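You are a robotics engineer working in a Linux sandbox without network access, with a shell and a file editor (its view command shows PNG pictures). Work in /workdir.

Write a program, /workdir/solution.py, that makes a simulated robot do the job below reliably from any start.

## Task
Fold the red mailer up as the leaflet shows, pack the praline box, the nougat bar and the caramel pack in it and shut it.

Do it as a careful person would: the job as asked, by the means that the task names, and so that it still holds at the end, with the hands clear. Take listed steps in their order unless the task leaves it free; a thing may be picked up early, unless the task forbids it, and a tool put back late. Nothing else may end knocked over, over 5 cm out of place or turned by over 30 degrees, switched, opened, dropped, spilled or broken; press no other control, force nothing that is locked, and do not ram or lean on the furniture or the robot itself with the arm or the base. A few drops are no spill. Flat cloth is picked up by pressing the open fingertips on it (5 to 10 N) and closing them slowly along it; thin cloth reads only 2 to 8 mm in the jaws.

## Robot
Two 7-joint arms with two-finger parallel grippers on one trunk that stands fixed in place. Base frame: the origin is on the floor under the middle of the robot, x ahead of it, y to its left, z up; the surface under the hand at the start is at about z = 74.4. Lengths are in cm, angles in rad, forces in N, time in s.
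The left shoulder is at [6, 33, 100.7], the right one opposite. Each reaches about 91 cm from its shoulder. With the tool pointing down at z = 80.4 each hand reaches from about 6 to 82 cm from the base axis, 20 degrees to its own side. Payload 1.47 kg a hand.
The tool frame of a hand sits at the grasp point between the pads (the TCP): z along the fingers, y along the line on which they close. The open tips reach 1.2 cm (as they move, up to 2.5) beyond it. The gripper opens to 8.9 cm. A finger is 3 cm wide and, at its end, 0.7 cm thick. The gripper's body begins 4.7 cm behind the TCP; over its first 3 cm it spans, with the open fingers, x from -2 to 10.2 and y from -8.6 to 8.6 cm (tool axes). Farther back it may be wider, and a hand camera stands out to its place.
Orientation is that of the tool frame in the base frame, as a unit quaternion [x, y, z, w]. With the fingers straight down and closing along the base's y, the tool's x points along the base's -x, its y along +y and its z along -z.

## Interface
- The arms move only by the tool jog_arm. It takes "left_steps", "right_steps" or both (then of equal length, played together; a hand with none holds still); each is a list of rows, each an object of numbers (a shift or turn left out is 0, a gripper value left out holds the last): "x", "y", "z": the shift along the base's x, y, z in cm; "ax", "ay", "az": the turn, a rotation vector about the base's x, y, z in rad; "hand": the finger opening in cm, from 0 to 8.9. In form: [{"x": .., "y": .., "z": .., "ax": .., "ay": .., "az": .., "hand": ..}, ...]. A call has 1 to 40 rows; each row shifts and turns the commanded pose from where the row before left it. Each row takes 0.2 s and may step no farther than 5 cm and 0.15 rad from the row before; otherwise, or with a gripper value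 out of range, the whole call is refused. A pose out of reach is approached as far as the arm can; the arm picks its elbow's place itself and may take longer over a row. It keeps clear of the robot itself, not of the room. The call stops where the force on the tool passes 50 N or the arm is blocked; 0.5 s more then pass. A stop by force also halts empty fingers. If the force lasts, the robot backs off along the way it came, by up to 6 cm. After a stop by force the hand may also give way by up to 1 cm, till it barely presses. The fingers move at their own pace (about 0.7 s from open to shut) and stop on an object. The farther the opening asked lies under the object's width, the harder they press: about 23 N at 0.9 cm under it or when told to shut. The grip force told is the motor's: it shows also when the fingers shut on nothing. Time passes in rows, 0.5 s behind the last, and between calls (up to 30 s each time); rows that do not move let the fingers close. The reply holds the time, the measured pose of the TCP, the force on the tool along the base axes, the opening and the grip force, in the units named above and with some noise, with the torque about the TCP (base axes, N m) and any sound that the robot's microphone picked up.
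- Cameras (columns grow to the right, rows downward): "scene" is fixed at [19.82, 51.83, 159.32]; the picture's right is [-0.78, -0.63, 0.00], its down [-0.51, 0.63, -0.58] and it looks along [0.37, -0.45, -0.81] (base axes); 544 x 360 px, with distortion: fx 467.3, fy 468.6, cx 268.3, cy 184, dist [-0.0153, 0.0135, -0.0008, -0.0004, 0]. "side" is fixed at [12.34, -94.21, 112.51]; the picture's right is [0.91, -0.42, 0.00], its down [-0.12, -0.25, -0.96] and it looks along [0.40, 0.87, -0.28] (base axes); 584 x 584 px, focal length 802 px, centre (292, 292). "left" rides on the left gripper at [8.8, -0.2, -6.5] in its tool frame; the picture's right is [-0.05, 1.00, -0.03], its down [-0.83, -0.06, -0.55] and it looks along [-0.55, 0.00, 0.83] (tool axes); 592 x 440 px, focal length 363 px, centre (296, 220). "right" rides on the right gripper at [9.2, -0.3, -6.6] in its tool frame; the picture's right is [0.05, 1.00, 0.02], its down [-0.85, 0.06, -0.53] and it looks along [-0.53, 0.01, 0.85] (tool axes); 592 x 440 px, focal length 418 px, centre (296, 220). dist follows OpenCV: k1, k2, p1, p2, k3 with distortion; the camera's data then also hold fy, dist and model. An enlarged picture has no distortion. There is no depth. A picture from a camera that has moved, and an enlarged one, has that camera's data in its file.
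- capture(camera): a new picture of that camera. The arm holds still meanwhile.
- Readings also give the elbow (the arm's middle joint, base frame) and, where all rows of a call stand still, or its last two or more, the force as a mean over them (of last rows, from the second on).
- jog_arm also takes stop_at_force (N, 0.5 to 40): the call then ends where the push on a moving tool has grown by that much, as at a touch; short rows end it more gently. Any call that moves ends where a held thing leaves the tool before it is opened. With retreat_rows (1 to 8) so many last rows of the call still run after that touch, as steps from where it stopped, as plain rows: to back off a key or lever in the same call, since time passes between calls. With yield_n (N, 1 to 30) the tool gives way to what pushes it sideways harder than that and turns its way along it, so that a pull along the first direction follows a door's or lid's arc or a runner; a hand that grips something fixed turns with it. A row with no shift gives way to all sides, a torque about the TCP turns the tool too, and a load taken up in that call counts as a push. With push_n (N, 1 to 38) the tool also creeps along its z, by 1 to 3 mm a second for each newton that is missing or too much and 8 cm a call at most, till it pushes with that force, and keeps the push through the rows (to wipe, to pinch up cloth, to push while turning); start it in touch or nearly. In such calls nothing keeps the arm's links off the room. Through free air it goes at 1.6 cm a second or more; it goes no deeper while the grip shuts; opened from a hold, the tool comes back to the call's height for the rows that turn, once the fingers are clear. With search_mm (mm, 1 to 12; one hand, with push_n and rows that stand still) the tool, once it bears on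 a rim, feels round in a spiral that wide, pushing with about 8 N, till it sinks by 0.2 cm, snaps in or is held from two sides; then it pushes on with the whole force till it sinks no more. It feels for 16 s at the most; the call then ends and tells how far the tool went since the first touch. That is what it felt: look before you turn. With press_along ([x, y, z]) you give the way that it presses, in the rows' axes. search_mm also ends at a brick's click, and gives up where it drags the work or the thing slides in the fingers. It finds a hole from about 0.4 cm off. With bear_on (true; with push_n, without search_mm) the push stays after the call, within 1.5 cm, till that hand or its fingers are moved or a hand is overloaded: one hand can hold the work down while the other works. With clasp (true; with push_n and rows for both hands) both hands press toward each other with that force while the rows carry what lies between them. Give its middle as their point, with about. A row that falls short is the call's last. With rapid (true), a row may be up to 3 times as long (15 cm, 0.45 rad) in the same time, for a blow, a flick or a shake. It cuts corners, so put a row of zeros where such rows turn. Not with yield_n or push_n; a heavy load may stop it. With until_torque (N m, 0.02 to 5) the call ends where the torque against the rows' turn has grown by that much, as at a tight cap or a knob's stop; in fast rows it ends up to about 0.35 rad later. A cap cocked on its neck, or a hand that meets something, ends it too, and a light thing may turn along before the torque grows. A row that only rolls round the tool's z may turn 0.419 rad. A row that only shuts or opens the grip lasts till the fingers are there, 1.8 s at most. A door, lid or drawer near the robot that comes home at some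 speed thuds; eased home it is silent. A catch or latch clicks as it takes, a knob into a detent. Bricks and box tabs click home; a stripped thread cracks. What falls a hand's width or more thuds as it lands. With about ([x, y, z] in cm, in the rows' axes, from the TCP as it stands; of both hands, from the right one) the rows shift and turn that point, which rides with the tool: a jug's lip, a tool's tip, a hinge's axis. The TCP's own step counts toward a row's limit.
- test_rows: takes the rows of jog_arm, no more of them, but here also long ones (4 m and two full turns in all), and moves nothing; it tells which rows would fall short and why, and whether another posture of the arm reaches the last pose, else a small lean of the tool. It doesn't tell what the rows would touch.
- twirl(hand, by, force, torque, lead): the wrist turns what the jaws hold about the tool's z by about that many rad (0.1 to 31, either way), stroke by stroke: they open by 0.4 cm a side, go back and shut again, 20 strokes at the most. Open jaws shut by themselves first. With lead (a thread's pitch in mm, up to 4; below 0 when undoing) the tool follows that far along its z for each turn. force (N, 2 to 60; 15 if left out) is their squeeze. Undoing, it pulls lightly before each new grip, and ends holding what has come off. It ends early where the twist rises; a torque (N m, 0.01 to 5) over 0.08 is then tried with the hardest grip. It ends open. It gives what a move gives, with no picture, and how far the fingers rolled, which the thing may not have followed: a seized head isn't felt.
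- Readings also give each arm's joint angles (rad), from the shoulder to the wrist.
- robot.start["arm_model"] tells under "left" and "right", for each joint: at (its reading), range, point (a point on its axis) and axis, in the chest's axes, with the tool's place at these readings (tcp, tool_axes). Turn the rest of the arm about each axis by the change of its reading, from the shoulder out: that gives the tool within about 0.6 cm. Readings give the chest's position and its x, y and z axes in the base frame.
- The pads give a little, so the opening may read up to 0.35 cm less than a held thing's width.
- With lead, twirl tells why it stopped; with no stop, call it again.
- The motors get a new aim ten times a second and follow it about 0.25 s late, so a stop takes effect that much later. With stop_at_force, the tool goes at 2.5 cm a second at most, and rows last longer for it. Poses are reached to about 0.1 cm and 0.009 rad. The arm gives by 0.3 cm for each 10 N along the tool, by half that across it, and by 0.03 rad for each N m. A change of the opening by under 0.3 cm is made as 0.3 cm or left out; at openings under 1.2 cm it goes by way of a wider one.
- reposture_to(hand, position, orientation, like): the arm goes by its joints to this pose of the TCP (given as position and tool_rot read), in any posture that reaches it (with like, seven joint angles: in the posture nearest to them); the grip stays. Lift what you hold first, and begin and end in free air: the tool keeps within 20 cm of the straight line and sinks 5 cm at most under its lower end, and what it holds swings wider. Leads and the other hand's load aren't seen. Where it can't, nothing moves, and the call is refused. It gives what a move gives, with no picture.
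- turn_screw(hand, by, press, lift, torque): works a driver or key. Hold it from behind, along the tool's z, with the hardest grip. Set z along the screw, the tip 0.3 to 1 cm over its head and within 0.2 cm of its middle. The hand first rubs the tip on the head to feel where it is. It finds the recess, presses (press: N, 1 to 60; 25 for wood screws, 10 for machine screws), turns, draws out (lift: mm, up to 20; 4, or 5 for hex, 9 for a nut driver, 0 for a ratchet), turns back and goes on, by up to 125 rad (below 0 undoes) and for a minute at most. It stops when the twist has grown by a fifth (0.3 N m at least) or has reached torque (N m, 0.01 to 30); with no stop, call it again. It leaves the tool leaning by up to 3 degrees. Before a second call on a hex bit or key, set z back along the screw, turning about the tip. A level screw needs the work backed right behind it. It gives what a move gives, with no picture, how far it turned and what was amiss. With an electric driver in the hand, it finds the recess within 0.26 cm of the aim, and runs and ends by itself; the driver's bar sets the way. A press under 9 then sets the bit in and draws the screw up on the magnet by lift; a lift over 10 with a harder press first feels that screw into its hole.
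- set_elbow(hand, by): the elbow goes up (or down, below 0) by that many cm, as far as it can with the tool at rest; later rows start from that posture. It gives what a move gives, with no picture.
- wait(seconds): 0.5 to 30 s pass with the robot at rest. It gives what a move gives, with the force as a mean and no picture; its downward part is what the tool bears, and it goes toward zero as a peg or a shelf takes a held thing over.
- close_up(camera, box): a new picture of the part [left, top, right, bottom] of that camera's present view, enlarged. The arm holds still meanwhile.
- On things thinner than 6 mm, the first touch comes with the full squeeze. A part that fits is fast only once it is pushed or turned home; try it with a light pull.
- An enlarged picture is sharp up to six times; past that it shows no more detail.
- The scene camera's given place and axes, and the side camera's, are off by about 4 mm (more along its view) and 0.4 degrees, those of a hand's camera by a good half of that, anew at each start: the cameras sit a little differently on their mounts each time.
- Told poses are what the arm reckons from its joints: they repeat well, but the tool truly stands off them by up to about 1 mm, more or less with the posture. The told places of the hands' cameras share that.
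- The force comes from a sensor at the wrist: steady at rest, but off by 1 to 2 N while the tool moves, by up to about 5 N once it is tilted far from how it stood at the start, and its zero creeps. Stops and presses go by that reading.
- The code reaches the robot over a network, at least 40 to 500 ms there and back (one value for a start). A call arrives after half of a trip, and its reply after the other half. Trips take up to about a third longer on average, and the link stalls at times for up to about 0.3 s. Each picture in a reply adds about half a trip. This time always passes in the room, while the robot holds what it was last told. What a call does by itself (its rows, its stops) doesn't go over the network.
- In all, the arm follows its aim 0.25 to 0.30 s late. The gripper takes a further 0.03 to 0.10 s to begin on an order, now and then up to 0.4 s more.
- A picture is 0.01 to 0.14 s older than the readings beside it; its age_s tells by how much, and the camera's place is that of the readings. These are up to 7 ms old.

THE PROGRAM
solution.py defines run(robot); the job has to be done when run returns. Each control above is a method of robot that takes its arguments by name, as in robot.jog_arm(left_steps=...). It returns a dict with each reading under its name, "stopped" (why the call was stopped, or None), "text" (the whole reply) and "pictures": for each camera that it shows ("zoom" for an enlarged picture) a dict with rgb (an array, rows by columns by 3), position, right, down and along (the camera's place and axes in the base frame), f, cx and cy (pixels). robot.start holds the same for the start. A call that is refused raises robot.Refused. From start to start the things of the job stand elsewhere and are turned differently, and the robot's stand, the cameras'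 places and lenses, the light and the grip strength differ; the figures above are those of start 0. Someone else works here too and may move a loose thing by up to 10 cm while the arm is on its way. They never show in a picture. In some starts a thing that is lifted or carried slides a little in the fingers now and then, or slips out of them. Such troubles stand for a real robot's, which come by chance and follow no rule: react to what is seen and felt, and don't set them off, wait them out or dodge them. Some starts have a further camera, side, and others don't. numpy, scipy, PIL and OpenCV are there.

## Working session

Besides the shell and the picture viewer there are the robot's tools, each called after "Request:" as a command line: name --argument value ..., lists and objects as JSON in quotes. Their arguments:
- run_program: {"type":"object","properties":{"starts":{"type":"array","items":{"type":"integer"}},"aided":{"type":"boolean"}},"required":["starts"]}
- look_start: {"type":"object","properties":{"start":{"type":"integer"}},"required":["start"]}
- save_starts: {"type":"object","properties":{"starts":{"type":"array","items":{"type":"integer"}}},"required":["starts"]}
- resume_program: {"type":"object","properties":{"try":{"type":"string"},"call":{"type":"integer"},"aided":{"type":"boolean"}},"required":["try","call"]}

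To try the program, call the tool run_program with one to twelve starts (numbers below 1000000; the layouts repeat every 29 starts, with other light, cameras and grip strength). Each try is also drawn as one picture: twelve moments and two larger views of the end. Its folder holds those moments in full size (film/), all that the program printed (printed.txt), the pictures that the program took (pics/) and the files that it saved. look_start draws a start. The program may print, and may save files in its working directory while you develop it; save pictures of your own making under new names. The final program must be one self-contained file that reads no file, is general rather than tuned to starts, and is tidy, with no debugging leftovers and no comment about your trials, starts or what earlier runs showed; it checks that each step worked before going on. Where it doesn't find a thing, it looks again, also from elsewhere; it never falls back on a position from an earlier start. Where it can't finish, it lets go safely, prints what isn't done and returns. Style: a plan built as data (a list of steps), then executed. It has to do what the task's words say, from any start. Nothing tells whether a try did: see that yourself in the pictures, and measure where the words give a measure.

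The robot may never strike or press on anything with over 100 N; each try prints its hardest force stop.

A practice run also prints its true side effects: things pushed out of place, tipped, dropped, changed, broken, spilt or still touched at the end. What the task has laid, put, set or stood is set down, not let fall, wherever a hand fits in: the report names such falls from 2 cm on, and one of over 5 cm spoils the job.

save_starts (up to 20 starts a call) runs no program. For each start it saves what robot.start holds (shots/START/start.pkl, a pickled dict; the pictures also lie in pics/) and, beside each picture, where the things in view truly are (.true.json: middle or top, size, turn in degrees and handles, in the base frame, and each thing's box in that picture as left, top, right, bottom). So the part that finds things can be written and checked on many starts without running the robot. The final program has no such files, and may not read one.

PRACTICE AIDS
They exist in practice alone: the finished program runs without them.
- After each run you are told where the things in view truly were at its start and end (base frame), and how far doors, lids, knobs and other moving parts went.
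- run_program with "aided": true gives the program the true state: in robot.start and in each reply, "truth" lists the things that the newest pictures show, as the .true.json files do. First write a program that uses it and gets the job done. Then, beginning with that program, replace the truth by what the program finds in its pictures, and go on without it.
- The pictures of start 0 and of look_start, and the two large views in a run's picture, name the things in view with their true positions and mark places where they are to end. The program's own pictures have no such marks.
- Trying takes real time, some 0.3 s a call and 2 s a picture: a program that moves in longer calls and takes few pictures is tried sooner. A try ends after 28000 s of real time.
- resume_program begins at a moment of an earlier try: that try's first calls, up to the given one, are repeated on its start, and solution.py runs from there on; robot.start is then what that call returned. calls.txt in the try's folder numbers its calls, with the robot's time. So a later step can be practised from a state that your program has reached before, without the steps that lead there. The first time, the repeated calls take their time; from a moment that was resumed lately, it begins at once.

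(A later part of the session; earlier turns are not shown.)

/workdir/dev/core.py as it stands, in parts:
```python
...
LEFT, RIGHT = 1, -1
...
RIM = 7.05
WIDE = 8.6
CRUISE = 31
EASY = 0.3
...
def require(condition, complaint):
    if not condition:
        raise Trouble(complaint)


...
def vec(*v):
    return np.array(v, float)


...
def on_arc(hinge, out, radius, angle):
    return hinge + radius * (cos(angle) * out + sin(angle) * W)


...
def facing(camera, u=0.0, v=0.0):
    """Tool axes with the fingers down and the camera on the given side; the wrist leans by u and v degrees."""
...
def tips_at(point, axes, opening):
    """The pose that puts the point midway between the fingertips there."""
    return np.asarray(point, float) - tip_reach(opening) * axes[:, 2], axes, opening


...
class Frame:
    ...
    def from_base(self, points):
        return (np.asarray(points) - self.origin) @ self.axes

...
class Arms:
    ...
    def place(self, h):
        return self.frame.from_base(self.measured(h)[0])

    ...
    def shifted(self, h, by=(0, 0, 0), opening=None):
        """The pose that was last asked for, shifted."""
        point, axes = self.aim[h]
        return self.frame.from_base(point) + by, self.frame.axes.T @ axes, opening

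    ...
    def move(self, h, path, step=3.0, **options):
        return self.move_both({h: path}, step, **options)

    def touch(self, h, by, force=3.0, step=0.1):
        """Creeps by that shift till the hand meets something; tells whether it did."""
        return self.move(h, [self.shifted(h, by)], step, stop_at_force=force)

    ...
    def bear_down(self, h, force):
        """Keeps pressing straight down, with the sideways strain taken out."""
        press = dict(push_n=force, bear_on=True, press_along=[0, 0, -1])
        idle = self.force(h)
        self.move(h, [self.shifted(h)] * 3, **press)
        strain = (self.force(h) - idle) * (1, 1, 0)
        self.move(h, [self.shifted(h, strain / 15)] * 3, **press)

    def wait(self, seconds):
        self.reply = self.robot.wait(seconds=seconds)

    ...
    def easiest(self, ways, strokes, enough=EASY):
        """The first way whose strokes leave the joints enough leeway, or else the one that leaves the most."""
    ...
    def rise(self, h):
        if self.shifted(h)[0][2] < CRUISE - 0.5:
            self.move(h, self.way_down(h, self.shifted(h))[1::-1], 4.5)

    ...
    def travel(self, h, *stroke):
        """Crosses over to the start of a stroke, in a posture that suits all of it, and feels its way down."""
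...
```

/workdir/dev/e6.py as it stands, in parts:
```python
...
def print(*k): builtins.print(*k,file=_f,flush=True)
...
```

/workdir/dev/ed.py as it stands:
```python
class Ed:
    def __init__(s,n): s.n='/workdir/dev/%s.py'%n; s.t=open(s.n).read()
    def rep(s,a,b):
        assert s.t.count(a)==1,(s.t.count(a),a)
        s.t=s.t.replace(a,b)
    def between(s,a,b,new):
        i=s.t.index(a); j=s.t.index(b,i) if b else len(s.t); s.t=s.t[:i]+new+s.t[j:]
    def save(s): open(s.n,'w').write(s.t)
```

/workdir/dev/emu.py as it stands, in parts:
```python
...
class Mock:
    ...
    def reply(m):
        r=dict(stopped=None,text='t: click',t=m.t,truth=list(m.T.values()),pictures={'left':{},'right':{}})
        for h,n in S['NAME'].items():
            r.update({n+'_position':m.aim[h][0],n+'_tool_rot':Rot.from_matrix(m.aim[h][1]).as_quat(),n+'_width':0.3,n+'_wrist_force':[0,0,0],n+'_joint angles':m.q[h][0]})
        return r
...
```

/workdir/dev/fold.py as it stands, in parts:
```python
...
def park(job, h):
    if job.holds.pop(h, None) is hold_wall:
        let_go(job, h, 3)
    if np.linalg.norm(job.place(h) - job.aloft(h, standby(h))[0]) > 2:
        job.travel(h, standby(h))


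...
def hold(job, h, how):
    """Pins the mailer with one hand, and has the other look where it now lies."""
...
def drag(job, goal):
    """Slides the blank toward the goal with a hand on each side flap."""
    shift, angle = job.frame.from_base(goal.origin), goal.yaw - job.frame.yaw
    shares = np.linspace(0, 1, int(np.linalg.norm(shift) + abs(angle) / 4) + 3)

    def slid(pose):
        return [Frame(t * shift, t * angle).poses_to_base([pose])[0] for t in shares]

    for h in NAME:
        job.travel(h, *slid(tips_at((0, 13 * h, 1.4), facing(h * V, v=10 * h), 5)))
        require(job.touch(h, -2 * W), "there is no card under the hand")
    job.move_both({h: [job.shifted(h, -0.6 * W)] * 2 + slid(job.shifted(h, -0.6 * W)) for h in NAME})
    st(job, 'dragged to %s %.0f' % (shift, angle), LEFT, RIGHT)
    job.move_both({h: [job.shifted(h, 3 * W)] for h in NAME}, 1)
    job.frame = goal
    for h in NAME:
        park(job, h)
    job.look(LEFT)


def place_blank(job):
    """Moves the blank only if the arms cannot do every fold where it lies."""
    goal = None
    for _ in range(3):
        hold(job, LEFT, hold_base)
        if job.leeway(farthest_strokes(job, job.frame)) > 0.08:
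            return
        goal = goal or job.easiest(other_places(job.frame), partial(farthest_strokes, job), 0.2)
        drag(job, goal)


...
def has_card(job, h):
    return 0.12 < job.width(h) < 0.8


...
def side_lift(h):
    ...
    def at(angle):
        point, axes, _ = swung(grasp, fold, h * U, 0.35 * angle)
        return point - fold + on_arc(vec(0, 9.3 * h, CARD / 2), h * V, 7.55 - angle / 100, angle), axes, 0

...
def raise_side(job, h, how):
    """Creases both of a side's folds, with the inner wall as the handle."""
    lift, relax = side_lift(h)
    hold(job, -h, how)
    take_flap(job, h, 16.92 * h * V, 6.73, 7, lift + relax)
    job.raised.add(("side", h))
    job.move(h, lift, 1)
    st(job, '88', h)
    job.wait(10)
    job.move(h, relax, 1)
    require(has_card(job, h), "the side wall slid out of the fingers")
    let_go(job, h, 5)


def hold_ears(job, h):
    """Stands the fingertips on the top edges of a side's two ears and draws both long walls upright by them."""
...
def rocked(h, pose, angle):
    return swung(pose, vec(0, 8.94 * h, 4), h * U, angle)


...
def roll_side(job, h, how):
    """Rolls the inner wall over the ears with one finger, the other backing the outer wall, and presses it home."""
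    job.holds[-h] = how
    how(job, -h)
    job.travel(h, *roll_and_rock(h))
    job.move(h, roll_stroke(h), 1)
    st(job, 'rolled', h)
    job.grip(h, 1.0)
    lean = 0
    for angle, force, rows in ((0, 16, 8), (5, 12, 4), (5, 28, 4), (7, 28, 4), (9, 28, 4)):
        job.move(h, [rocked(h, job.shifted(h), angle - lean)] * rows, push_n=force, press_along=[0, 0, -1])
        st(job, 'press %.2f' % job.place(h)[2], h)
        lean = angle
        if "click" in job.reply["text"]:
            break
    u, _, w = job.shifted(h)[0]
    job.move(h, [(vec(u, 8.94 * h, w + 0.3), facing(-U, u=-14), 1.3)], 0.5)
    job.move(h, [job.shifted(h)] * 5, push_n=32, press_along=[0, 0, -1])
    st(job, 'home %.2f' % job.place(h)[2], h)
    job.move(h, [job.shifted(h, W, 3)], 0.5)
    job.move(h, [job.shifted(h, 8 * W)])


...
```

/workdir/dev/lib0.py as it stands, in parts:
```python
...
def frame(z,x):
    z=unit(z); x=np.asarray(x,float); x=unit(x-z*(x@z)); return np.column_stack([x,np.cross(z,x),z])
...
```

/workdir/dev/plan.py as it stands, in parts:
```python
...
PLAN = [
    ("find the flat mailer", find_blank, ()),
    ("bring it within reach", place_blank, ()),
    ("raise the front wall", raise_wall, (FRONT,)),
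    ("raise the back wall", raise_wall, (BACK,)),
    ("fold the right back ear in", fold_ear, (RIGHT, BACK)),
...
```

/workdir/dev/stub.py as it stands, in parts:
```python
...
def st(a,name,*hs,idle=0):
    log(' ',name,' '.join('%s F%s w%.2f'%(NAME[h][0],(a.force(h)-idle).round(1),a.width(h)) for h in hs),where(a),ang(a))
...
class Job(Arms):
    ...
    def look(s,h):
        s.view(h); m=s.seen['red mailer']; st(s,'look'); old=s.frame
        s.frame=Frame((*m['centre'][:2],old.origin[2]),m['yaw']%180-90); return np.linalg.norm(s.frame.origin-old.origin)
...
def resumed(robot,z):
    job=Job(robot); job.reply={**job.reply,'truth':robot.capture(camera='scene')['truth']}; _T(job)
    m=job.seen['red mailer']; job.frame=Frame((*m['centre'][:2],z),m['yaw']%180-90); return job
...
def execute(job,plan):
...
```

```bash
cd /workdir && for s in 0 1 4 7 10 12; do echo "## $s"; grep -E "dragged|  one|both" runs/056_start$s/log.txt | head -3| cut -c1-120; sed -n '/raise the left side/,/pack the pral/p' runs/056_start$s/log.txt | grep -v -E "bite|level|top |taken|drawn|look|row 3 .*left the tool|TROUBLE" | sed -E 's/\[-?0\.[0-9]? +-?0\.[0-9]? +0\.[12]\] -?[01]\/0//; s/the commanded.*//' | cut -c1-130; done
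```

```text
## 0
  both l F[-0.1 -0.4  2.7] w1.93 r F[ 0.5 -0.   0.6] w0.32 [ 0.4 -0.1  0.2] 0/0 FW=56 RFE=65
  one l F[ 2.   0.7 11.2] w1.36 r F[0.3 0.5 0.3] w5.04 [ 0.1 -0.1  0.1] 1/0 FW=66 RFE=36
  both r F[-0.2  0.5 -0.3] w0.40 l F[-0.8 -0.5  2.3] w0.32 [-0.2  0.   0.2] -1/0 BW=66 LBE=66
== raise the left side wall 159 404
  88 l F[ 2.3  2.  -6.4] w0.32 [0.  0.2 0.3] 1/1 BW=58 FW=67 LIW=6 RBE=74
== roll the left inner wall in 181 462
  rolled l F[ 1.6 -2.7  4.5] w1.72  LIW=131 LWT=36
  press 4.51 l F[1.4 1.5 6.3] w1.16  LIW=123 LWT=54 RBE=85
  press 3.93 l F[0.3 2.6 7. ] w1.24  LIW=121 LWT=59 RBE=85
  press 3.48 l F[-5.4  7.9 27.5] w1.20  LIW=114 LWT=66 RBE=85
  press 3.45 l F[-7.2  8.6 29.6] w1.36  LIW=113 LWT=67
  press 3.44 l F[-6.2  8.5 28.7] w1.44  LIW=112 LWT=68
  home 3.44 l F[-3.8  5.8 30.1] w1.52  LIW=106 LWT=70
== raise the right side wall 207 528
  88 r F[ 0.8 -2.2 -8.2] w0.32  BW=73 FW=79 LBE=84 LOW=39 RIW=8
== roll the right inner wall in 236 604
  rolled r F[-1.5  8.4 12.4] w3.00 [ 0.1 -0.2  0.1] 0/0 BW=76 LIW=75 LOW=35 LWT=46 RIW=117 RWT=30
  press 6.29 r F[-2.3  5.4 15. ] w2.72 [ 0.1 -0.2  0.1] 0/0 LIW=75 LOW=35 LWT=47 RIW=115 RWT=38
  press 6.15 r F[-1.2  2.7 11.8] w2.60 [ 0.1 -0.2  0.1] 0/0 LIW=75 LOW=34 LWT=47 RIW=116 RWT=42
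  press 5.95 r F[-6.1 -3.4 26.5] w2.40 [ 0.1 -0.2  0.1] 0/0 LIW=75 LOW=34 LWT=48 RIW=116 RWT=46
  press 5.72 r F[-5.6 -5.6 26.2] w2.36 [ 0.1 -0.2  0.1] 0/0 BW=79 LIW=75 LOW=34 LWT=48 RIW=116 RWT=49
  press 5.42 r F[-5.9 -8.7 26.6] w2.24 [ 0.1 -0.2  0.1] 0/0 BW=80 LIW=75 LOW=34 LWT=49 RIW=117 RWT=53
  home 3.56 r F[-5.9 -6.2 31.2] w1.56 [ 0.1 -0.2  0.1] 0/0 BW=81 LIW=75 LOW=33 LWT=50 RIW=121 RWT=54
== pack the praline box 258 653
## 1
  dragged to [ 0.5  -0.57  0.  ] 8 l F[3.2 1.4 7.8] w5.04 r F[-6.3  0.7 13.3] w5.12 [ 0.4 -0.2  0.2] 4/0 
  dragged to [ 0.06 -0.24  0.  ] 4 l F[1.5 1.4 7.7] w5.04 r F[-5.9  0.  14.1] w5.12 [ 0.1 -0.   0.2] 1/0 
  both r F[-1.1 -1.7  3.4] w1.72 l F[1.7 1.3 0. ] w0.33 [-0.1  0.1  0.2] -1/0 FW=63 LFE=64
== raise the left side wall 221 487
  88 l F[-2.2  1.2 -5.8] w0.33 [0.1 0.1 0.3] 0/1 BW=59 FW=68 LIW=7 RBE=74
== roll the left inner wall in 254 566
  rolled l F[-0.3 -3.   3.4] w1.36  LIW=126 LWT=47 RBE=84
   ! 272 jog_arm ['stopped in row 7 (left hand): the held thing left the tool; 
  press 4.55 l F[-1.   1.1  1.2] w1.08  LIW=121 LWT=57 RBE=84
  press 4.13 l F[-1.8  1.2  7.4] w1.20  LIW=120 LWT=60 RBE=84
   ! 275 jog_arm ['heard: click, click']
  press 3.40 l F[-6.5 -1.4 24.3] w1.27  LIW=99 LWT=81 RBE=84
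  home 3.31 l F[-8.4 -3.5 32.1] w1.44  RBE=83
== raise the right side wall 279 624
  tight right 0.21   RBE=83
  88 r F[-1.3 -4.4 -2.4] w0.33 [ 0.  -0.1  0.2] 0/0 RIW=10 RWT=-3
== roll the right inner wall in 321 718
  rolled r F[0.1 2.5 5.4] w1.52  RIW=130 RWT=40
  press 4.48 r F[ 0.  -1.1  6.5] w1.12  RIW=122 RWT=56
  press 4.08 r F[ 0.1 -3.8  8.1] w1.20  RIW=120 RWT=59
   ! 337 jog_arm ['heard: click, click']
  press 3.40 r F[ -0.5 -11.2  25.2] w1.23  RIW=100 RWT=80
  home 3.32 r F[-0.  -9.8 32.5] w1.48  
== pack the praline box 341 759
## 4
  dragged to [ 0.38 -5.77  0.  ] 35 l F[2.7 2.6 6.1] w5.08 r F[-3.4  0.6  7.7] w5.08 [ 0.4 -4.4  0.1] 24/0 
  dragged to [-0.57 -1.13  0.  ] 11 l F[3.  1.4 6.8] w5.08 r F[-3.2  1.1  8.1] w5.08 [-0.3 -0.7  0.1] 8/0 
  both l F[ 0.1 -0.2  2.2] w1.29 r F[ 1.   0.1 -0.3] w0.33 [0.1 0.  0.1] 0/0 FW=70 RFE=64
== raise the left side wall 215 516
  88 l F[ 1.7  2.4 -6.6] w0.33 [-0.1  0.1  0.3] 1/1 BW=61 FW=66 LIW=6 RBE=74
   ! 237 jog_arm ['stops so far: 1, the hardest at 50 N', 'stopped in row 1 (right hand): the force on the tool passed its limit a
 [-0.14, 0.295, 0.091, 1.988, 0.11, 0.899, -0.398] [0.737, 0.777, 0.075, 1.611, 0.29, 0.445, 2.367]
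## 7
  both l F[-1.7 -0.3  2.5] w1.24 r F[0.6 1.6 0. ] w0.32 [-0.  -0.1  0.2] 0/0 FW=70 RFE=64
  one l F[0.4 1.1 6.9] w0.32 r F[-0.3  1.  -0.3] w5.04 [-1.5 -0.1  0.2] 0/0 RFE=35
  both r F[-0.7  1.6  0.2] w0.32 l F[-0.4 -0.8  1.1] w0.32 [-0.2  0.1  0.2] 0/0 BW=78 LBE=65
== raise the left side wall 161 375
  88 l F[-0.6  0.6 -6.4] w0.32 [0.  0.2 0.3] 0/1 BW=60 FW=67 LIW=7 RBE=75
== roll the left inner wall in 183 429
  rolled l F[ 0.8 -4.2  4.4] w1.60 [ 0.1 -0.   0.1] 0/0 LIW=130 LWT=39 RBE=85
  press 4.37 l F[ 0.3 -0.8  5.9] w0.92  LIW=121 LWT=58 RBE=84
  press 4.17 l F[-0.4 -1.2  9.2] w1.20  LIW=120 LWT=60 RBE=84
  press 3.53 l F[-5.6 -2.9 26.7] w1.24  LIW=115 LWT=65 RBE=84
  press 3.51 l F[-4.7 -0.8 27.2] w1.32  LIW=113 LWT=67 RBE=84
  press 3.46 l F[-3.  -2.1 27.3] w1.44  LIW=112 LWT=68 RBE=84
  home 3.39 l F[-4.3 -9.2 33.8] w1.68  LIW=103 LWT=72 RBE=84
== raise the right side wall 209 490
  88 r F[-0.9 -1.5 -4.4] w0.32 [ 0.1 -0.1  0.1] 1/0 BW=74 FW=79 LOW=39 RIW=9
== roll the right inner wall in 239 559
  rolled r F[-1.1  6.4 13.3] w2.80  LIW=78 LOW=35 LWT=44 RIW=123 RWT=24
  press 6.43 r F[-3.8  1.1 15.5] w2.24  LIW=78 LOW=34 LWT=45 RIW=122 RWT=35
  press 6.32 r F[-3.9 -1.1 11.6] w2.08  LIW=78 LOW=34 LWT=45 RIW=124 RWT=40
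  press 6.11 r F[-12.  -10.3  27.7] w1.88  LIW=78 LOW=34 LWT=46 RIW=123 RWT=44
  press 5.90 r F[-10.  -11.3  26.6] w1.72  LIW=76 LOW=34 LWT=48 RIW=123 RWT=50
  press 5.60 r F[ -8.6 -12.1  25.5] w1.68 [ 0.1 -0.   0.1] 1/0 LIW=76 LOW=33 LWT=49 RIW=123 RWT=54
   ! 258 jog_arm ['stopped in row 1 (right hand): the held thing left the tool; 
  home 3.68 r F[-1.9 -1.4  8.7] w1.36 [ 0.1 -0.1  0.1] 1/0 BW=81 LBE=95 LFE=95 LIW=75 LOW=32 LWT=50 RIW=121 RWT=54
== pack the praline box 262 606
## 10
  both l F[-0.1 -0.6  2.4] w1.21 r F[ 1.3  0.  -1.1] w0.32 [0.  0.  0.2] 0/0 FW=72 RFE=65
  one l F[1.  1.1 6.5] w0.32 r F[-0.3 -0.4  0. ] w4.97 [-1.5 -0.   0.2] 0/0 RFE=35
  both r F[-0.4  0.2 -0.3] w0.36 l F[-0.3 -0.6  0.4] w0.32 [-0.2  0.   0.2] 0/0 BW=67 LBE=65
== raise the left side wall 161 367
  88 l F[-0.7  2.  -6.8] w0.32 [0.  0.2 0.3] 0/1 BW=60 FW=68 LIW=7 RBE=74
== roll the left inner wall in 183 421
  tight left 0.13   RBE=84
  rolled l F[-0.7 -2.9  2.4] w1.37 [ 0.1 -0.   0.2] 0/0 LIW=128 LWT=44 RBE=85
   ! 201 jog_arm ['stopped in row 6 (left hand): the held thing left the tool; 
   ! 202 jog_arm ['stops so far: 1', "stopped in row 3 (left hand): the arm was blocked (arm near the robot's body); 
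 [-0.888, -0.222, 1.199, 2.901, 0.927, 0.147, 2.609] [0.958, 0.475, -0.007, 1.881, 0.038, 0.75, 2.567]
## 12
  dragged to [ 1.01 -6.82  0.  ] -3 l F[-1.4  3.5 10.2] w5.21 r F[0.3 3.9 7.3] w5.04 [ 1.1 -5.7  0.1] -2/0 
  both l F[-0.2 -0.4  2. ] w1.81 r F[ 0.8 -0.5 -1. ] w0.32 [0.  0.2 0.1] 0/0 FW=60 RFE=64
  one l F[ 2.7 -0.3 12.3] w0.32 r F[-0.3 -0.5 -0.2] w5.00 [-2.  -0.1  0.1] 0/0 RFE=36
== raise the left side wall 188 486
  88 l F[ 3.2  1.3 -6.1] w0.32 [0.  0.2 0.2] 1/1 BW=60 FW=66 LIW=8 LWT=-3 RBE=74
== roll the left inner wall in 210 546
  rolled l F[ 0.9 -4.4  3.9] w1.60  LIW=129 LWT=39 RBE=83
  press 4.51 l F[-0.4  2.1  7. ] w1.20  LIW=122 LWT=54 RBE=83
  press 4.12 l F[-0.5  4.   8.3] w1.28  LIW=121 LWT=58 RBE=82
  press 3.42 l F[-4.9  8.  29.8] w1.20  LIW=114 LWT=66 RBE=83
  press 3.39 l F[-7.6  8.3 30.3] w1.32  LIW=113 LWT=67 RBE=83
   ! 232 jog_arm ['heard: click, click']
  press 3.25 l F[-5.6  6.7 21.5] w1.47  LIW=97 LWT=83 RBE=83
  home 3.17 l F[-1.   3.7 31. ] w1.51  RBE=83
== raise the right side wall 236 618
  88 r F[-2.4 -5.9 -5.4] w0.32 [ 0.1 -0.1  0.1] 1/0 RIW=9 RWT=-3
   ! 264 jog_arm ['stops so far: 1, the hardest at 50 N', 'stopped in row 1 (left hand): the force on the tool passed its limit at
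 [0.574, -0.024, -0.038, 2.758, 0.969, 0.358, 1.213] [0.555, -0.003, 0.255, 2.396, 0.124, 0.667, 0.7]
```

```bash
cd /workdir && sed -n '/pack the pral/,$p' runs/056_start1/log.txt | grep -v "way 0.30 0" | cut -c1-150; grep -E "pack|item|picked|laid|!|TROUB" runs/056_start0/log.txt | tail -14 | cut -c1-100; grep -n -E "^(19[0-9]|20[0-9]) " runs/056_start0/calls.txt | cut -d: -f2 | tr '\n' ';'
```

```text
== pack the praline box 341 759
   ! 342 jog_arm ['stopped in row 3 (left hand): the held thing left the tool; the commanded pose is now the measured one']
  look  [-0.1 -0.1  0.2] 0/0 
  item [ 18.06 -37.61   0.  ] 10.1 5.4 97.0
  way 0.30 45  [0.  0.  0.2] 0/0 
  item [ 18.06 -37.61   0.  ] 10.1 5.4 97.0
  way 0.30 (12, -1, None, 0)  [0.  0.  0.2] 0/0 
  picked r F[-0.4  0.4  1.8] w5.36 [0.  0.  0.2] 0/0 
  laid -0.03 r F[ 0.  -0.1  1. ] w5.36 [0.  0.  0.2] 0/0 
== pack the nougat bar 369 809
  look  [0.  0.  0.2] 0/0 
  item [  3.74 -31.5    0.  ] 11.2 3.5 69.0
  way 0.30 90  [0.  0.  0.2] 0/0 
  item [  3.74 -31.5    0.  ] 11.2 3.5 69.0
  way 0.30 (-20, 1, None, 0)  [0.  0.  0.2] 0/0 
  picked r F[ 0.2 -0.4  1.1] w3.35 [0.  0.  0.2] 0/0 
  laid -0.07 r F[ 0.7 -0.   0.1] w3.35 [0.  0.  0.2] 0/0 
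== pack the caramel pack 393 857
  look  [0.1 0.  0.2] 0/0 
  item [ 27.05 -25.83   0.  ] 8.7 4.7 127.0
  item [ 27.05 -25.83   0.  ] 8.7 4.7 127.0
  way 0.30 (-10, 1, None, 0)  [0.  0.  0.2] 0/0 
  picked r F[ 0.4 -0.2  0.7] w4.68 [0.  0.  0.2] 0/0 
  laid 0.06 r F[ 0.3 -0.1  0.9] w4.68 [0.1 0.  0.2] 0/0 
== fold the left wing in 417 902
  look  [0.3 0.  0.2] 0/0 RIW=95
  swept l F[-2.3  0.4  1.3] w0.00 [0.  0.  0.2] -1/0 L=-4 LLW=168 RIW=95
  spring 1.12 l F[ 1.1 -0.1 -0.1] w0.00 [0.  0.  0.2] 0/0 LLW=101 RIW=95
== fold the right wing in 431 945
  look  [ 0.  -0.1  0.2] 0/0 LLW=101 RIW=95 RWT=84
  swept r F[-1.1 -0.5  1.5] w0.00 [0.1 0.  0.2] 1/0 L=-4 LLW=101 RLW=169 RWT=84
  spring 0.85 r F[0.7 0.3 0.3] w0.00 [0.1 0.  0.2] 0/0 LLW=101 RIW=95 RLW=101 RWT=84
== shut the lid 450 997
  look  [0.  0.  0.2] 0/0 LLW=101 RLW=101
  down r F[ 0.4 -0.6  1.5] w0.00 [0.  0.  0.2] 0/0 L=83 LLW=101 RWT=84 TF=3
  bend r F[-0.2 -0.8  7.5] w0.00 [0.  0.  0.2] 0/0 L=87 LLW=101 RLW=101 TF=30
  bend r F[-5.2  0.8 10.7] w0.00 [0.  0.  0.2] 0/0 L=86 LLW=101 RLW=101 TF=55
  bend r F[-6.2 -1.6  1.6] w0.00 [0.9 0.2 0.2] 4/0 L=86 LLW=101 RLW=101 TF=60
  bend r F[-0.7 -0.5  1.2] w0.00 [0.9 0.2 0.2] 4/0 L=80 LLW=101 RLW=101 TF=33
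  bend r F[-1.  -0.1  1.7] w0.00 [0.9 0.2 0.2] 4/0 L=85 LLW=100 RWT=84 TF=30
  horn r F[ 0.2  1.3 14.3] w0.00 [0.9 0.2 0.2] 4/0 L=88 LLW=100 RWT=84 TF=26
   ! 479 jog_arm ['stopped in row 3 (left hand): the held thing left the tool; the commanded pose is now the measured one']
  in l F[-0.1  0.4  0.9] w0.00 [0.9 0.2 0.2] 4/0 L=88 LLW=100 RLW=101 RWT=84 TF=25
  home 0.39 l F[-0.5  0.3  2.6] w0.00 [0.9 0.2 0.2] 5/0 L=87 LLW=100 RLW=101 TF=26
  look  [0.9 0.2 0.2] 5/0 L=55 LLW=100 RLW=101 RWT=84 TF=26
  look  [0.  0.  0.2] 0/0 L=55 LLW=100 RLW=101 RWT=84 TF=26
  item [  6.34 -43.29   0.  ] 9.8 5.3 -27.0
  picked r F[ 0.8 -0.8 -0.1] w5.20 [0.  0.  0.1] 0/0 LIW=73 LOW=40 LWT=39 ROW=51 RWT=29
  laid 0.05 r F[ 0.8 -1.   0.7] w5.20 [0.  0.1 0.1] 0/0 BW=74 FW=79 LIW=73 LOW=40 RIW=69 ROW=51
== pack the nougat bar 286 711
  item [  4.21 -30.56   0.  ] 10.6 3.3 -26.0
  item [  4.21 -30.56   0.  ] 10.6 3.3 -26.0
  picked r F[ 0.1 -0.2  1.1] w3.20 [0.  0.  0.1] 0/0 LIW=73 LWT=39 RIW=69 ROW=51 RWT=29
  laid 0.05 r F[ 0.5 -0.7  0.2] w3.20 [0.  0.  0.1] 0/0 BW=74 FW=79 LIW=73 LOW=40 RIW=69 ROW=51
== pack the caramel pack 310 758
  item [ -8.54 -29.19   0.  ] 8.9 4.8 119.0
  item [ -8.54 -29.19   0.  ] 8.9 4.8 119.0
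  picked r F[ 0.5 -0.9  0.4] w4.80 [0.  0.  0.1] 0/0 FW=79 LIW=73 LWT=39 RIW=69 ROW=51 RWT=29
  laid -0.21 r F[ 0.4 -0.8  0.1] w4.80 [0.  0.  0.1] 0/0 BW=74 FW=79 LIW=73 LOW=40 RIW=69 ROW=51
  TROUBLE something is in the hand's way l F[-0.5  0.3  0.5] w8.56 r F[-0.  -2.3  3. ] w4.40 [0.  0.
190 485.6 s jog_arm;191 487.4 s jog_arm;192 493.6 s jog_arm;193 495.1 s jog_arm;194 499.5 s reposture_to;195 501.1 s jog_arm;196 503.1 s jog_arm;197 511.9 s jog_arm;198 513.1 s jog_arm;199 515.4 s jog_arm;200 517.0 s jog_arm;201 518.6 s jog_arm;202 520.2 s jog_arm;203 521.8 s jog_arm;204 523.4 s jog_arm;205 525.2 s jog_arm;206 526.4 s jog_arm;207 527.8 s jog_arm;208 529.8 s jog_arm;209 531.3 s reposture_to;
```

View /workdir/runs/056_start1/film.png

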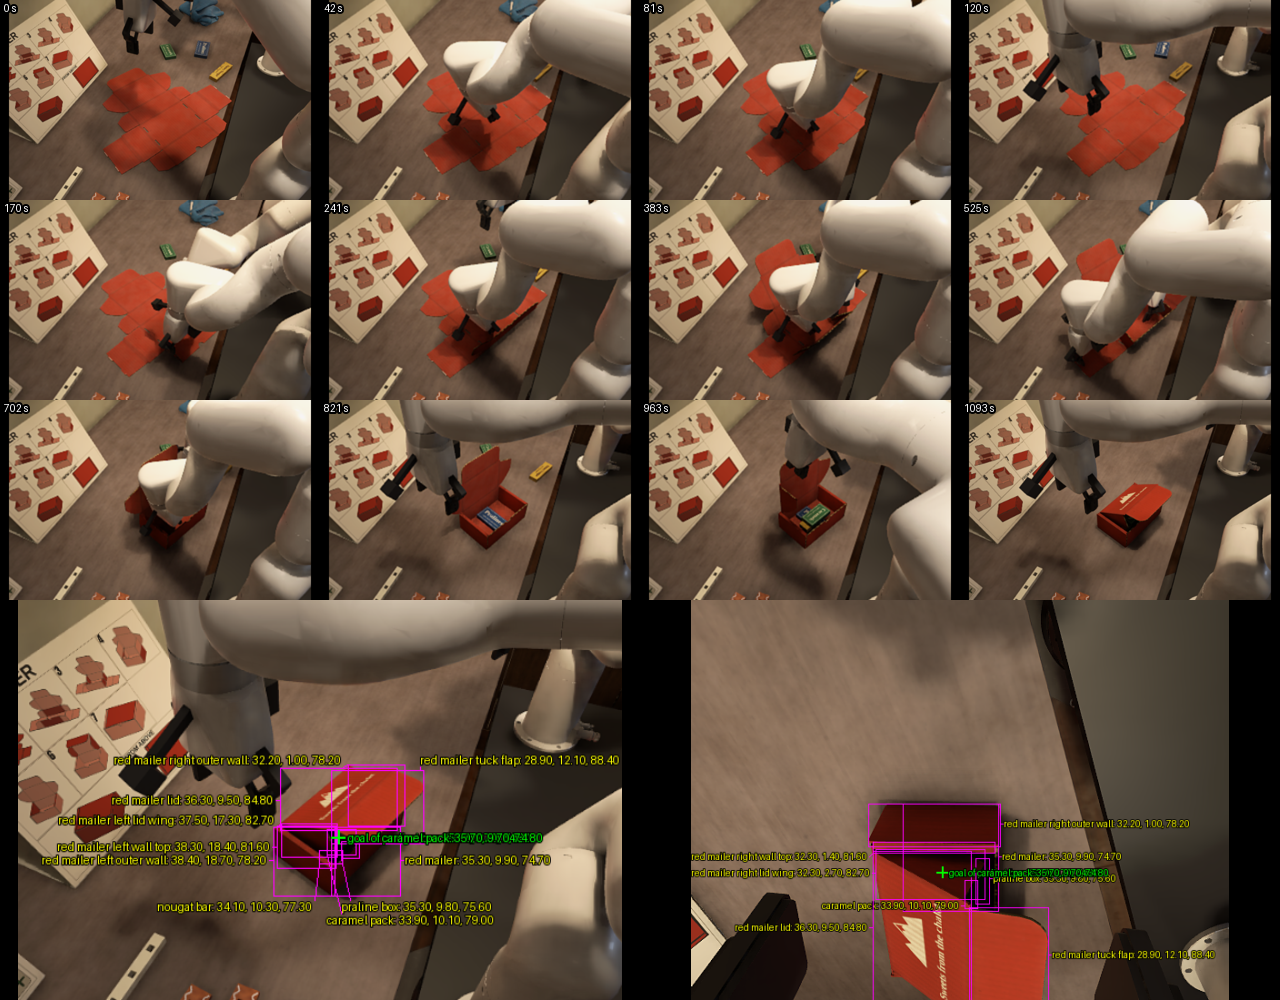

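```bash
cd /workdir && ls dev/old; grep -n "def " dev/old/fold*.py | tail -20; sed -n '/def shut_lid\|def lid\|def close_lid/,/^def [a-z]*_[^l]/p' dev/old/fold.py | head -60; cat runs/045*/log.txt runs/045*/printed.txt 2>/dev/null | tail -40 | cut -c1-170
```

```text
core.py
core2.py
dbg.py
fold.py
fold2.py
dev/old/fold2.py:195:def wall_grip(h, end, slant, angle, opening=0, back=0):
dev/old/fold2.py:202:def wall_ways(end):
dev/old/fold2.py:208:def wall_poses(end, h, lean, top, slant):
dev/old/fold2.py:214:def raise_wall(job, end):
dev/old/fold2.py:243:def behind_flap(h, end, hinge, radius, angle, axes):
dev/old/fold2.py:251:def ear_pose(h, end, angle, wide=0):
dev/old/fold2.py:258:def wing_pose(h, angle, wide=0):
dev/old/fold2.py:263:def sweep(job, h, pose_at, first, last):
dev/old/fold2.py:278:def fold_ear(job, h, end):
dev/old/fold2.py:283:def fold_wing(job, h):
dev/old/fold2.py:290:def raise_side(job, h, how):
dev/old/fold2.py:296:    def at(angle):
dev/old/fold2.py:310:def hold_ears(job, h):
dev/old/fold2.py:322:def roll_side(job, h, how):
dev/old/fold2.py:327:    def at(t):
dev/old/fold2.py:354:def pack(job, sweet, along, u, leans):
dev/old/fold2.py:362:    def poses(camera, lean):
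dev/old/fold2.py:391:def shut_lid(job, h):
dev/old/fold2.py:396:    def finger(u, _, w):
dev/old/fold2.py:399:    def on_lid(angle):
def shut_lid(a, h):
    """Lays the lid down, bends the tuck over the front wall, lifts it over the rim and lowers it behind the wall."""
    axes = facing(U, -10, 10 * h)
    hinge = vec(5.9, 2.8 * h, 7.05)

    def side_at(u, _, z):
        return tips_at((u - 1.4, hinge[1], z), axes, 0)
    a.go_round(h, side_at(11, 0, 22.5), 29)
    a.move(h, [side_at(*on_arc(hinge + vec(2.8, 0, 0.4), U, r, t)) for r, t in np.linspace((15.5, 85), (17.2, 177), 20)], 1.5, stop_at_force=6) and 1/0; st(a, 'down', h); snap(a)
    for u, z in ((-9.2, 5), (-9.0, 2.0), (-7.4, 2.6), (-7.2, 7.9), (-4.7, 7.9)):
        a.move(h, [side_at(u, 0, z)], 0.5); st(a, str((u, z)), h); snap(a)
    a.touch(h, -1.5 * W, 3, 0.1)
    a.bear_down(h, 15); st(a, 'horn', h)
    b = -h
    tool = facing(b * V, v=25 * b)
    def on_lid(t):
        return tips_at(on_arc(vec(5.9, 4.5 * b, 7.05), U, 7, 90 + t) + vec(0.7, 0, 0.65), tool, 0)
    a.travel(b, on_lid(35), 16)
    a.move(b, [on_lid(t) for t in np.linspace(35, 66, 8)], 0.5); st(a, 'in', b); snap(a)
    a.move(h, [a.shifted(h, vec(0, 0, 1.2)), a.shifted(h, vec(-3, 0, 3))], 0.5); park(a, h, 16)
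    a.move(b, [on_lid(t) for t in np.linspace(66, 86, 8)], 0.5); st(a, 'in', b); snap(a)
    for t in (88, 90, 92, 94):
        a.move(b, [on_lid(t)], 0.5); st(a, str(t), b)
    snap(a)
    a.move(b, [a.shifted(b, 6 * W)], 1); st(a, 'off', b)
wall r F[ 0.6 -0.9  0.3] w0.96 [0.  0.  0.1] 0/0 
40 l F[1.  1.6 0.4] w0.00 [-0.2 -0.   0.1] 1/0 L=8 LLW=19
90 l F[-0.2  2.2  1.2] w0.00 [-0.1 -0.   0.1] 0/0 L=6 LLW=88
182 l F[-2.3  1.5  1.4] w0.00 [0.1 0.  0.1] -1/0 L=-4 LLW=169
rest  [0.  0.  0.1] 0/0 LLW=101
wall l F[-0.3  1.6  0.6] w0.96 [0.  0.  0.1] 0/0 LLW=101
rest r F[ 1.1 -0.8 -0.2] w2.96 [ 0.1 -0.1  0.1] 0/0 LLW=101
40 r F[ 2.8 -1.8 -0.6] w0.00 [-0.1 -0.1  0.2] -1/0 LLW=101 RLW=19
90 r F[ 1.7 -2.2  0.2] w0.00 [0.  0.  0.1] -1/0 LLW=101 RLW=86
182 r F[-0.5 -1.6  0.3] w0.00 [0.2 0.  0.1] 0/0 L=-5 LLW=101 RLW=166
rest  [0.1 0.  0.1] 0/0 LLW=101 RLW=100
rest l F[0.4 0.2 0.4] w2.96 [0.1 0.  0.1] 0/0 LLW=101 RLW=100
rim l F[-3.8  1.2 24. ] w6.24 [0.1 0.  0.1] 0/0 LLW=101 RLW=100
down r F[ 1.2 -0.9  1.1] w0.00 [0.1 0.  0.1] 0/0 L=84 LLW=101 RLW=100 TF=4
(-8.9, 5) r F[ 0.1 -1.1  9.4] w0.00 [0.1 0.  0.1] 0/0 L=87 LLW=101 RLW=99 TF=32
(-8.9, 1.4) r F[-11.   -0.6  20.5] w0.00 [0.1 0.  0.1] 0/0 L=86 LLW=101 RLW=99 TF=60
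(-7.4, 1.4) r F[-3.4 -1.1  0.1] w0.00 [ 0.6 -0.1  0.1] 2/0 L=84 LLW=101 RLW=99 TF=70
(-7.4, 7.9) r F[-2.3 -0.7  0.6] w0.00 [ 0.6 -0.1  0.1] 2/0 L=57 LLW=101 RLW=99 TF=75
(-4.8, 7.9) r F[-2.4  0.4  0.5] w0.00 [ 0.6 -0.1  0.1] 2/0 L=48 LLW=101 RLW=99 TF=101
horn r F[-0.7 -1.5 14. ] w0.00 [ 0.6 -0.1  0.1] 2/0 L=51 LLW=101 RLW=99 TF=103
in l F[-0.4 -0.2  2.8] w0.00 [ 0.6 -0.1  0.1] 2/0 L=66 LLW=101 RLW=99 TF=104
in l F[-1.4  0.2  1.7] w0.00 [ 0.6 -0.1  0.1] 3/0 L=87 LLW=101 RLW=99 TF=93
88 l F[-2.   0.8  2.6] w0.00 [ 0.6 -0.1  0.1] 3/0 L=88 LLW=101 RLW=99 TF=92
90 l F[-1.6  0.5  2.1] w0.00 [ 0.6 -0.1  0.1] 3/0 L=90 LLW=101 RLW=99 TF=89
92 l F[-2.9  0.4  4.8] w0.00 [ 0.6 -0.1  0.1] 2/0 L=92 LLW=101 RLW=99 TF=88
94 l F[-4.5  0.9  8.8] w0.00 [ 0.6 -0.1  0.1] 2/0 L=92 LLW=101 RLW=99 TF=88
off l F[-1.5  0.4  1. ] w0.00 [ 0.6 -0.1  0.1] 2/0 L=92 LLW=101 RLW=99 TF=88
end  [ 0.6 -0.1  0.1] 2/0 L=92 LLW=101 RLW=99
```

```bash
cd /workdir/dev && python3 - <<'E'
from ed import Ed
f=Ed('fold')
f.between("    lean = 0\n    for angle, force, rows","    job.move(h, [job.shifted(h, W, 3)]",'''    astride = job.shifted(h)
    for angle, force in ((0, 30), (4, 36), (0, 40), (6, 40)):
        job.move(h, [rocked(h, (vec(*astride[0][:2], job.shifted(h)[0][2] + 0.2), astride[1], 1.0), angle)], 0.5)
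        job.touch(h, -3.9 * W, force)
        st(job, 'press %.2f' % job.place(h)[2], h)
        if "click" in job.reply["text"]:
            break
''')
f.rep('''    require(has_card(job, h), "the side wall slid out of the fingers")
''','''    require(has_card(job, h), "the side wall slid out of the fingers")
    st(job, '55', h)
    del job.holds[-h]
    job.rise(-h)
''')
f.rep("7.55 - angle / 100","7.55 - min(angle, 70) / 65")
f.rep("job.frame)) > 0.08:","job.frame)) > 0.14:")
f.rep("partial(farthest_strokes, job), 0.2)","partial(farthest_strokes, job), 0.24)")
f.rep("    shift, angle = job.frame.from_base(goal.origin), goal.yaw - job.frame.yaw\n","    shift, angle = 1.15 * job.frame.from_base(goal.origin), 1.3 * (goal.yaw - job.frame.yaw)\n")
f.rep('"""Slides the blank toward the goal with a hand on each side flap."""','"""Slides the blank to the goal with a hand on each side flap; the hands go farther, as they creep on it."""')
f.between("def shut_lid(",None,'''def hook(h, u, w, lean=-10):
    """The shut fingers with the corner of their tips that faces the lid at this place."""
    axes = facing(U, lean, np.interp(w, (9, 20), (10, 35)) * h)
    return tips_at(vec(u, 2.8 * h, w) - 1.4 * axes[:, 0], axes, 0)


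def lid_strokes(h, lean):
    """Laying the lid down; then bending the tuck over the front wall and lifting it over the rim."""
    arc = [hook(h, *on_arc(LID_CREASE + vec(2.8, 0, 0.6), U, *at)[::2]) for at in np.linspace((15.5, 85), (16.3, 140), 7)]
    return ([hook(h, 11, 26), hook(h, 11, 22.7), *arc, hook(h, -6.5, 15.7), hook(h, -8.2, 9.3, lean)],
            [hook(h, u, w, lean) for u, w in ((-9.2, 5.6), (-8.8, 1.9), (-7.1, 1.9), (-6.8, 8.2))] + [hook(h, -4.7, 8.2)])


def on_lid(h, angle):
    return tips_at(on_arc(LID_CREASE, U, 7, 90 + angle) + vec(0.7, 4.5 * h, 0.65), facing(h * V, v=25 * h), 0)


def shut_lid(job, h):
    """One hand guides the tuck in behind the front wall, like a shoehorn, while the other presses the lid down."""
    hold(job, -h, hold_rim)
    lay, bend = lid_strokes(h, job.easiest((-25, -20, -30), lambda lean: [(h, sum(lid_strokes(h, lean), []))]))
    job.travel(h, *lay, *bend)
    require(not job.move(h, lay, 1.5, stop_at_force=7), "a wing catches on the rim")
    st(job, 'down', h)
    for pose in bend:
        require(not job.move(h, [pose], 0.4, stop_at_force=25), "the tuck does not bend")
        st(job, 'bend', h)
    require(job.touch(h, -1.5 * W), "the front wall is not under the finger")
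    job.bear_down(h, 15)
    st(job, 'horn', h)
    del job.holds[-h]
    job.travel(-h, on_lid(-h, 35), on_lid(-h, 90))
    job.move(-h, [on_lid(-h, t) for t in np.linspace(35, 66, 8)], 0.5, stop_at_force=8)
    st(job, 'in', -h)
    job.move(h, [job.shifted(h, vec(0, 0, 1.2)), job.shifted(h, vec(-3, 0, 3))], 0.5)
    park(job, h)
    require(not job.move(-h, [on_lid(-h, t) for t in np.linspace(66, 86, 6)], 0.5, stop_at_force=12), "the lid sticks")
    job.touch(-h, -1.1 * W, 7)
    st(job, 'home %.2f' % (job.place(-h)[2] - on_lid(-h, 90)[0][2]), -h)
    job.wait(10)
    park(job, -h)
    job.look(h)
    job.look(-h)
''')
f.save()
c=Ed('core'); c.rep("WIDE = 8.6\n","LID_CREASE = np.array([5.9, 0, RIM])\nWIDE = 8.6\n"); c.save()
E
cat > e8.py <<'E'
def run(robot):
    if robot.start['t']>900:
        job=resumed(robot,74.53); job.holds={LEFT:hold_wall}
        execute(job,PLAN[-1:])
    else:
        job=resumed(robot,74.37); job.holds={}
        def how(job,h): job.bear_down(h,6)
        execute(job,[('roll',roll_side,(LEFT,how))]+PLAN[10:12])
E
./mk e8.py; python3 - <<'E'
import pickle
for s in (0,1):
    L=pickle.load(open(f'/workdir/runs/056_start{s}/pics.pkl','rb')); print(L[-1]['frame'])
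E
./emu | grep -o -E "^[0-9]+ |\{sl[^}]*\}|\[shut[^]]*\]|->[^{]*" | tr '\n' ' '
```

```text
(array([42.9,  2.5, 74.4]), 3.0)
(array([35.3,  9.9, 74.5]), -19.0)
0  1  ->[34. 10.] -15  2  3  4  ->[53. 20.] -12  5  6  7  8  9  10  ->[39. 22.] 2  11  12  ->[36. 11.] 0  13  14  
```

Request:
resume_program --try "056_start1" --call 450 --aided true

```text
start 1: the program ran to its end; ended at 1096 s after 46 calls; force stops 0; side effects: none; picture: runs/057_start1/film.png
truly, at the start (base frame, cm): red mailer middle [34.1, 10.9, 74.7], turned -120.0 degrees; praline box middle [35.2, -31.4, 75.3], turned 97.0 degrees; red mailer inside top [34.4, 10.7, 74.8], turned -120.0 degrees; nougat bar middle [24.6, -20.0, 75.4], turned 69.0 degrees; caramel pack middle [48.3, -24.3, 75.3], turned 127.0 degrees; red mailer back wall middle [42.2, 6.2, 74.7], turned to -0.0 degrees (shut 90.0, open 0.0); red mailer left back ear middle [47.9, 16.3, 74.7], turned to 0.0 degrees (shut 90.0, open 0.0); red mailer lid middle [50.1, 1.5, 74.7], turned to -0.0 degrees (shut 90.0, open 0.0); red mailer left lid wing middle [55.5, 10.8, 74.7], turned to 0.0 degrees (shut 90.0, open 0.0); red mailer left outer wall middle [40.6, 21.9, 74.7], turned to -0.0 degrees (shut 90.0, open 0.0); red mailer right lid wing middle [44.6, -7.8, 74.7], turned to 0.0 degrees (shut 90.0, open 0.0); red mailer left wall top middle [42.5, 25.2, 74.7], turned to 0.0 degrees (shut 90.0, open 0.0); red mailer right back ear middle [36.1, -3.8, 74.7], turned to 0.0 degrees (shut 90.0, open 0.0); red mailer left inner wall middle [44.4, 28.4, 74.7], turned to 0.0 degrees (shut 90.0, open 0.0); red mailer tuck flap middle [57.7, -3.0, 74.7], turned to -0.0 degrees (shut 90.0, open 0.0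); red mailer front wall middle [26.1, 15.6, 74.7], turned to 0.0 degrees (shut 90.0, open 0.0)
truly, at the end (base frame, cm): red mailer middle [35.7, 9.6, 74.7], turned -108.0 degrees; praline box middle [35.6, 9.6, 75.6], turned 161.0 degrees; red mailer inside top [36.0, 9.5, 74.8], turned -108.0 degrees; nougat bar middle [34.4, 10.0, 77.3], turned 72.0 degrees; caramel pack middle [34.2, 9.9, 79.0], turned 72.0 degrees; red mailer left lid wing middle [37.7, 17.1, 82.8], turned to 100.5 degrees (shut 90.0, open 0.0); red mailer right lid wing middle [32.9, 2.4, 82.8], turned to 100.7 degrees (shut 90.0, open 0.0); red mailer left wall top middle [38.4, 18.2, 81.6], turned to 85.6 degrees (shut 90.0, open 0.0); red mailer right wall top middle [32.9, 1.0, 81.6], turned to 84.1 degrees (shut 90.0, open 0.0); red mailer tuck flap middle [29.3, 11.7, 87.8], turned to 40.7 degrees (shut 90.0, open 0.0); red mailer left outer wall middle [38.5, 18.5, 78.2], turned to 89.6 degrees (shut 90.0, open 0.0); red mailer lid middle [36.7, 9.3, 84.9], turned to 54.0 degrees (shut 90.0, open 0.0); red mailer right front ear middle [29.8, 2.0, 78.0], turned to 89.5 degrees (shut 90.0, open 0.0); red mailer left inner wall middle [38.3, 17.8, 78.2], turned to 93.8 degrees (shut 90.0, open 0.0); red mailer right outer wall middle [32.8, 0.7, 78.2], turned to 89.6 degrees (shut 90.0, open 0.0); red mailer left front ear middle [35.4, 19.2, 78.0], turned to 89.5 degrees (shut 90.0, open 0.0)
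truly, parts that move: red mailer back wall turns from 90 (shut) to 0 (open) degrees: -0 at the start, -0 to 132.1 on the way, 91.1 at the end; red mailer left back ear turns from 90 (shut) to 0 (open) degrees: 0 at the start, -3.3 to 152.6 on the way, 89.5 at the end; red mailer lid turns from 90 (shut) to 0 (open) degrees: -0 at the start, -4.2 to 87.5 on the way, 54 at the end; red mailer left lid wing turns from 90 (shut) to 0 (open) degrees: 0 at the start, 0 to 168.4 on the way, 100.5 at the end; red mailer left outer wall turns from 90 (shut) to 0 (open) degrees: -0 at the start, -5.4 to 90.4 on the way, 89.6 at the end; red mailer right lid wing turns from 90 (shut) to 0 (open) degrees: 0 at the start, -1.6 to 168.7 on the way, 100.7 at the end; red mailer left wall top turns from 90 (shut) to 0 (open) degrees: 0 at the start, -2.2 to 87.7 on the way, 85.6 at the end; red mailer right back ear turns from 90 (shut) to 0 (open) degrees: 0 at the start, 0 to 154.5 on the way, 89.5 at the end
done [0.  0.  0.2] 0/0 L=54 LLW=100 RLW=101 RWT=84 TF=41
```

Request:
resume_program --try "056_start0" --call 193 --aided true

```text
start 0: the program ran to its end; ended at 889 s after 140 calls; force stops 0; side effects: sweets box left side is still touched; sweets box left roll is still touched; picture: runs/058_start0/film.png
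truly, at the start (base frame, cm): red mailer middle [42.8, 3.3, 74.5], turned -87.0 degrees; praline box middle [51.5, -40.5, 75.2], turned -27.0 degrees; red mailer inside top [43.2, 3.3, 74.7], turned -87.0 degrees; nougat bar middle [48.7, -27.8, 75.1], turned -26.0 degrees; caramel pack middle [35.9, -27.1, 75.2], turned 119.0 degrees; red mailer front wall middle [33.5, 2.8, 74.5], turned to 0.0 degrees (shut 90.0, open 0.0); red mailer left front ear middle [32.9, 14.4, 74.5], turned to -0.0 degrees (shut 90.0, open 0.0); red mailer left outer wall middle [42.1, 16.1, 74.5], turned to -0.0 degrees (shut 90.0, open 0.0); red mailer back wall middle [52.1, 3.8, 74.5], turned to -0.0 degrees (shut 90.0, open 0.0); red mailer right front ear middle [34.2, -8.8, 74.5], turned to -0.0 degrees (shut 90.0, open 0.0); red mailer right outer wall middle [43.5, -9.5, 74.5], turned to -0.0 degrees (shut 90.0, open 0.0); red mailer left wall top middle [41.9, 19.9, 74.5], turned to 0.0 degrees (shut 90.0, open 0.0); red mailer left back ear middle [51.4, 15.4, 74.5], turned to 0.0 degrees (shut 90.0, open 0.0); red mailer right wall top middle [43.7, -13.3, 74.5], turned to 0.0 degrees (shut 90.0, open 0.0); red mailer right back ear middle [52.6, -7.8, 74.5], turned to 0.0 degrees (shut 90.0, open 0.0); red mailer left inner wall middle [41.7, 23.6, 74.5], turned to 0.0 degrees (shut 90.0, open 0.0)
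truly, at the end (base frame, cm): red mailer middle [42.9, 3.4, 74.5], turned -87.0 degrees; praline box middle [51.5, -40.5, 75.2], turned -27.0 degrees; red mailer inside top [43.3, 3.4, 74.7], turned -87.0 degrees; nougat bar middle [48.7, -27.8, 75.1], turned -26.0 degrees; caramel pack middle [35.9, -27.1, 75.2], turned 119.0 degrees; red mailer left wall top middle [42.4, 12.3, 81.4], turned to 92.9 degrees (shut 90.0, open 0.0); red mailer right wall top middle [43.5, -5.6, 81.4], turned to 92.9 degrees (shut 90.0, open 0.0); red mailer right lid wing middle [49.8, -7.0, 87.2], turned to -1.4 degrees (shut 90.0, open 0.0); red mailer left outer wall middle [42.4, 12.7, 78.0], turned to 90.3 degrees (shut 90.0, open 0.0); red mailer left front ear middle [39.2, 12.2, 77.8], turned to 90.0 degrees (shut 90.0, open 0.0); red mailer left inner wall middle [42.4, 12.0, 78.0], turned to 86.5 degrees (shut 90.0, open 0.0); red mailer left back ear middle [45.7, 12.6, 77.9], turned to 90.0 degrees (shut 90.0, open 0.0); red mailer right inner wall middle [43.4, -5.2, 78.0], turned to 86.5 degrees (shut 90.0, open 0.0); red mailer right outer wall middle [43.5, -5.9, 78.0], turned to 89.6 degrees (shut 90.0, open 0.0); red mailer left lid wing middle [48.4, 14.5, 87.2], turned to 1.1 degrees (shut 90.0, open 0.0); red mailer right back ear middle [46.7, -5.4, 77.9], turned to 89.6 degrees (shut 90.0, open 0.0)
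truly, parts that move: red mailer front wall turns from 90 (shut) to 0 (open) degrees: 0 at the start, 0 to 133.2 on the way, 90.8 at the end; red mailer left front ear turns from 90 (shut) to 0 (open) degrees: -0 at the start, -1.4 to 157.3 on the way, 90 at the end; red mailer left outer wall turns from 90 (shut) to 0 (open) degrees: -0 at the start, -0 to 90.4 on the way, 90.3 at the end; red mailer back wall turns from 90 (shut) to 0 (open) degrees: -0 at the start, -0 to 131.9 on the way, 87.9 at the end; red mailer right front ear turns from 90 (shut) to 0 (open) degrees: -0 at the start, -0 to 155.4 on the way, 89.6 at the end; red mailer right outer wall turns from 90 (shut) to 0 (open) degrees: -0 at the start, -3 to 90.4 on the way, 89.6 at the end; red mailer left wall top turns from 90 (shut) to 0 (open) degrees: 0 at the start, 0 to 94 on the way, 92.9 at the end; red mailer left back ear turns from 90 (shut) to 0 (open) degrees: 0 at the start, 0 to 154.8 on the way, 90 at the end
done [ 0.3 -0.1  0.1] -1/0
```

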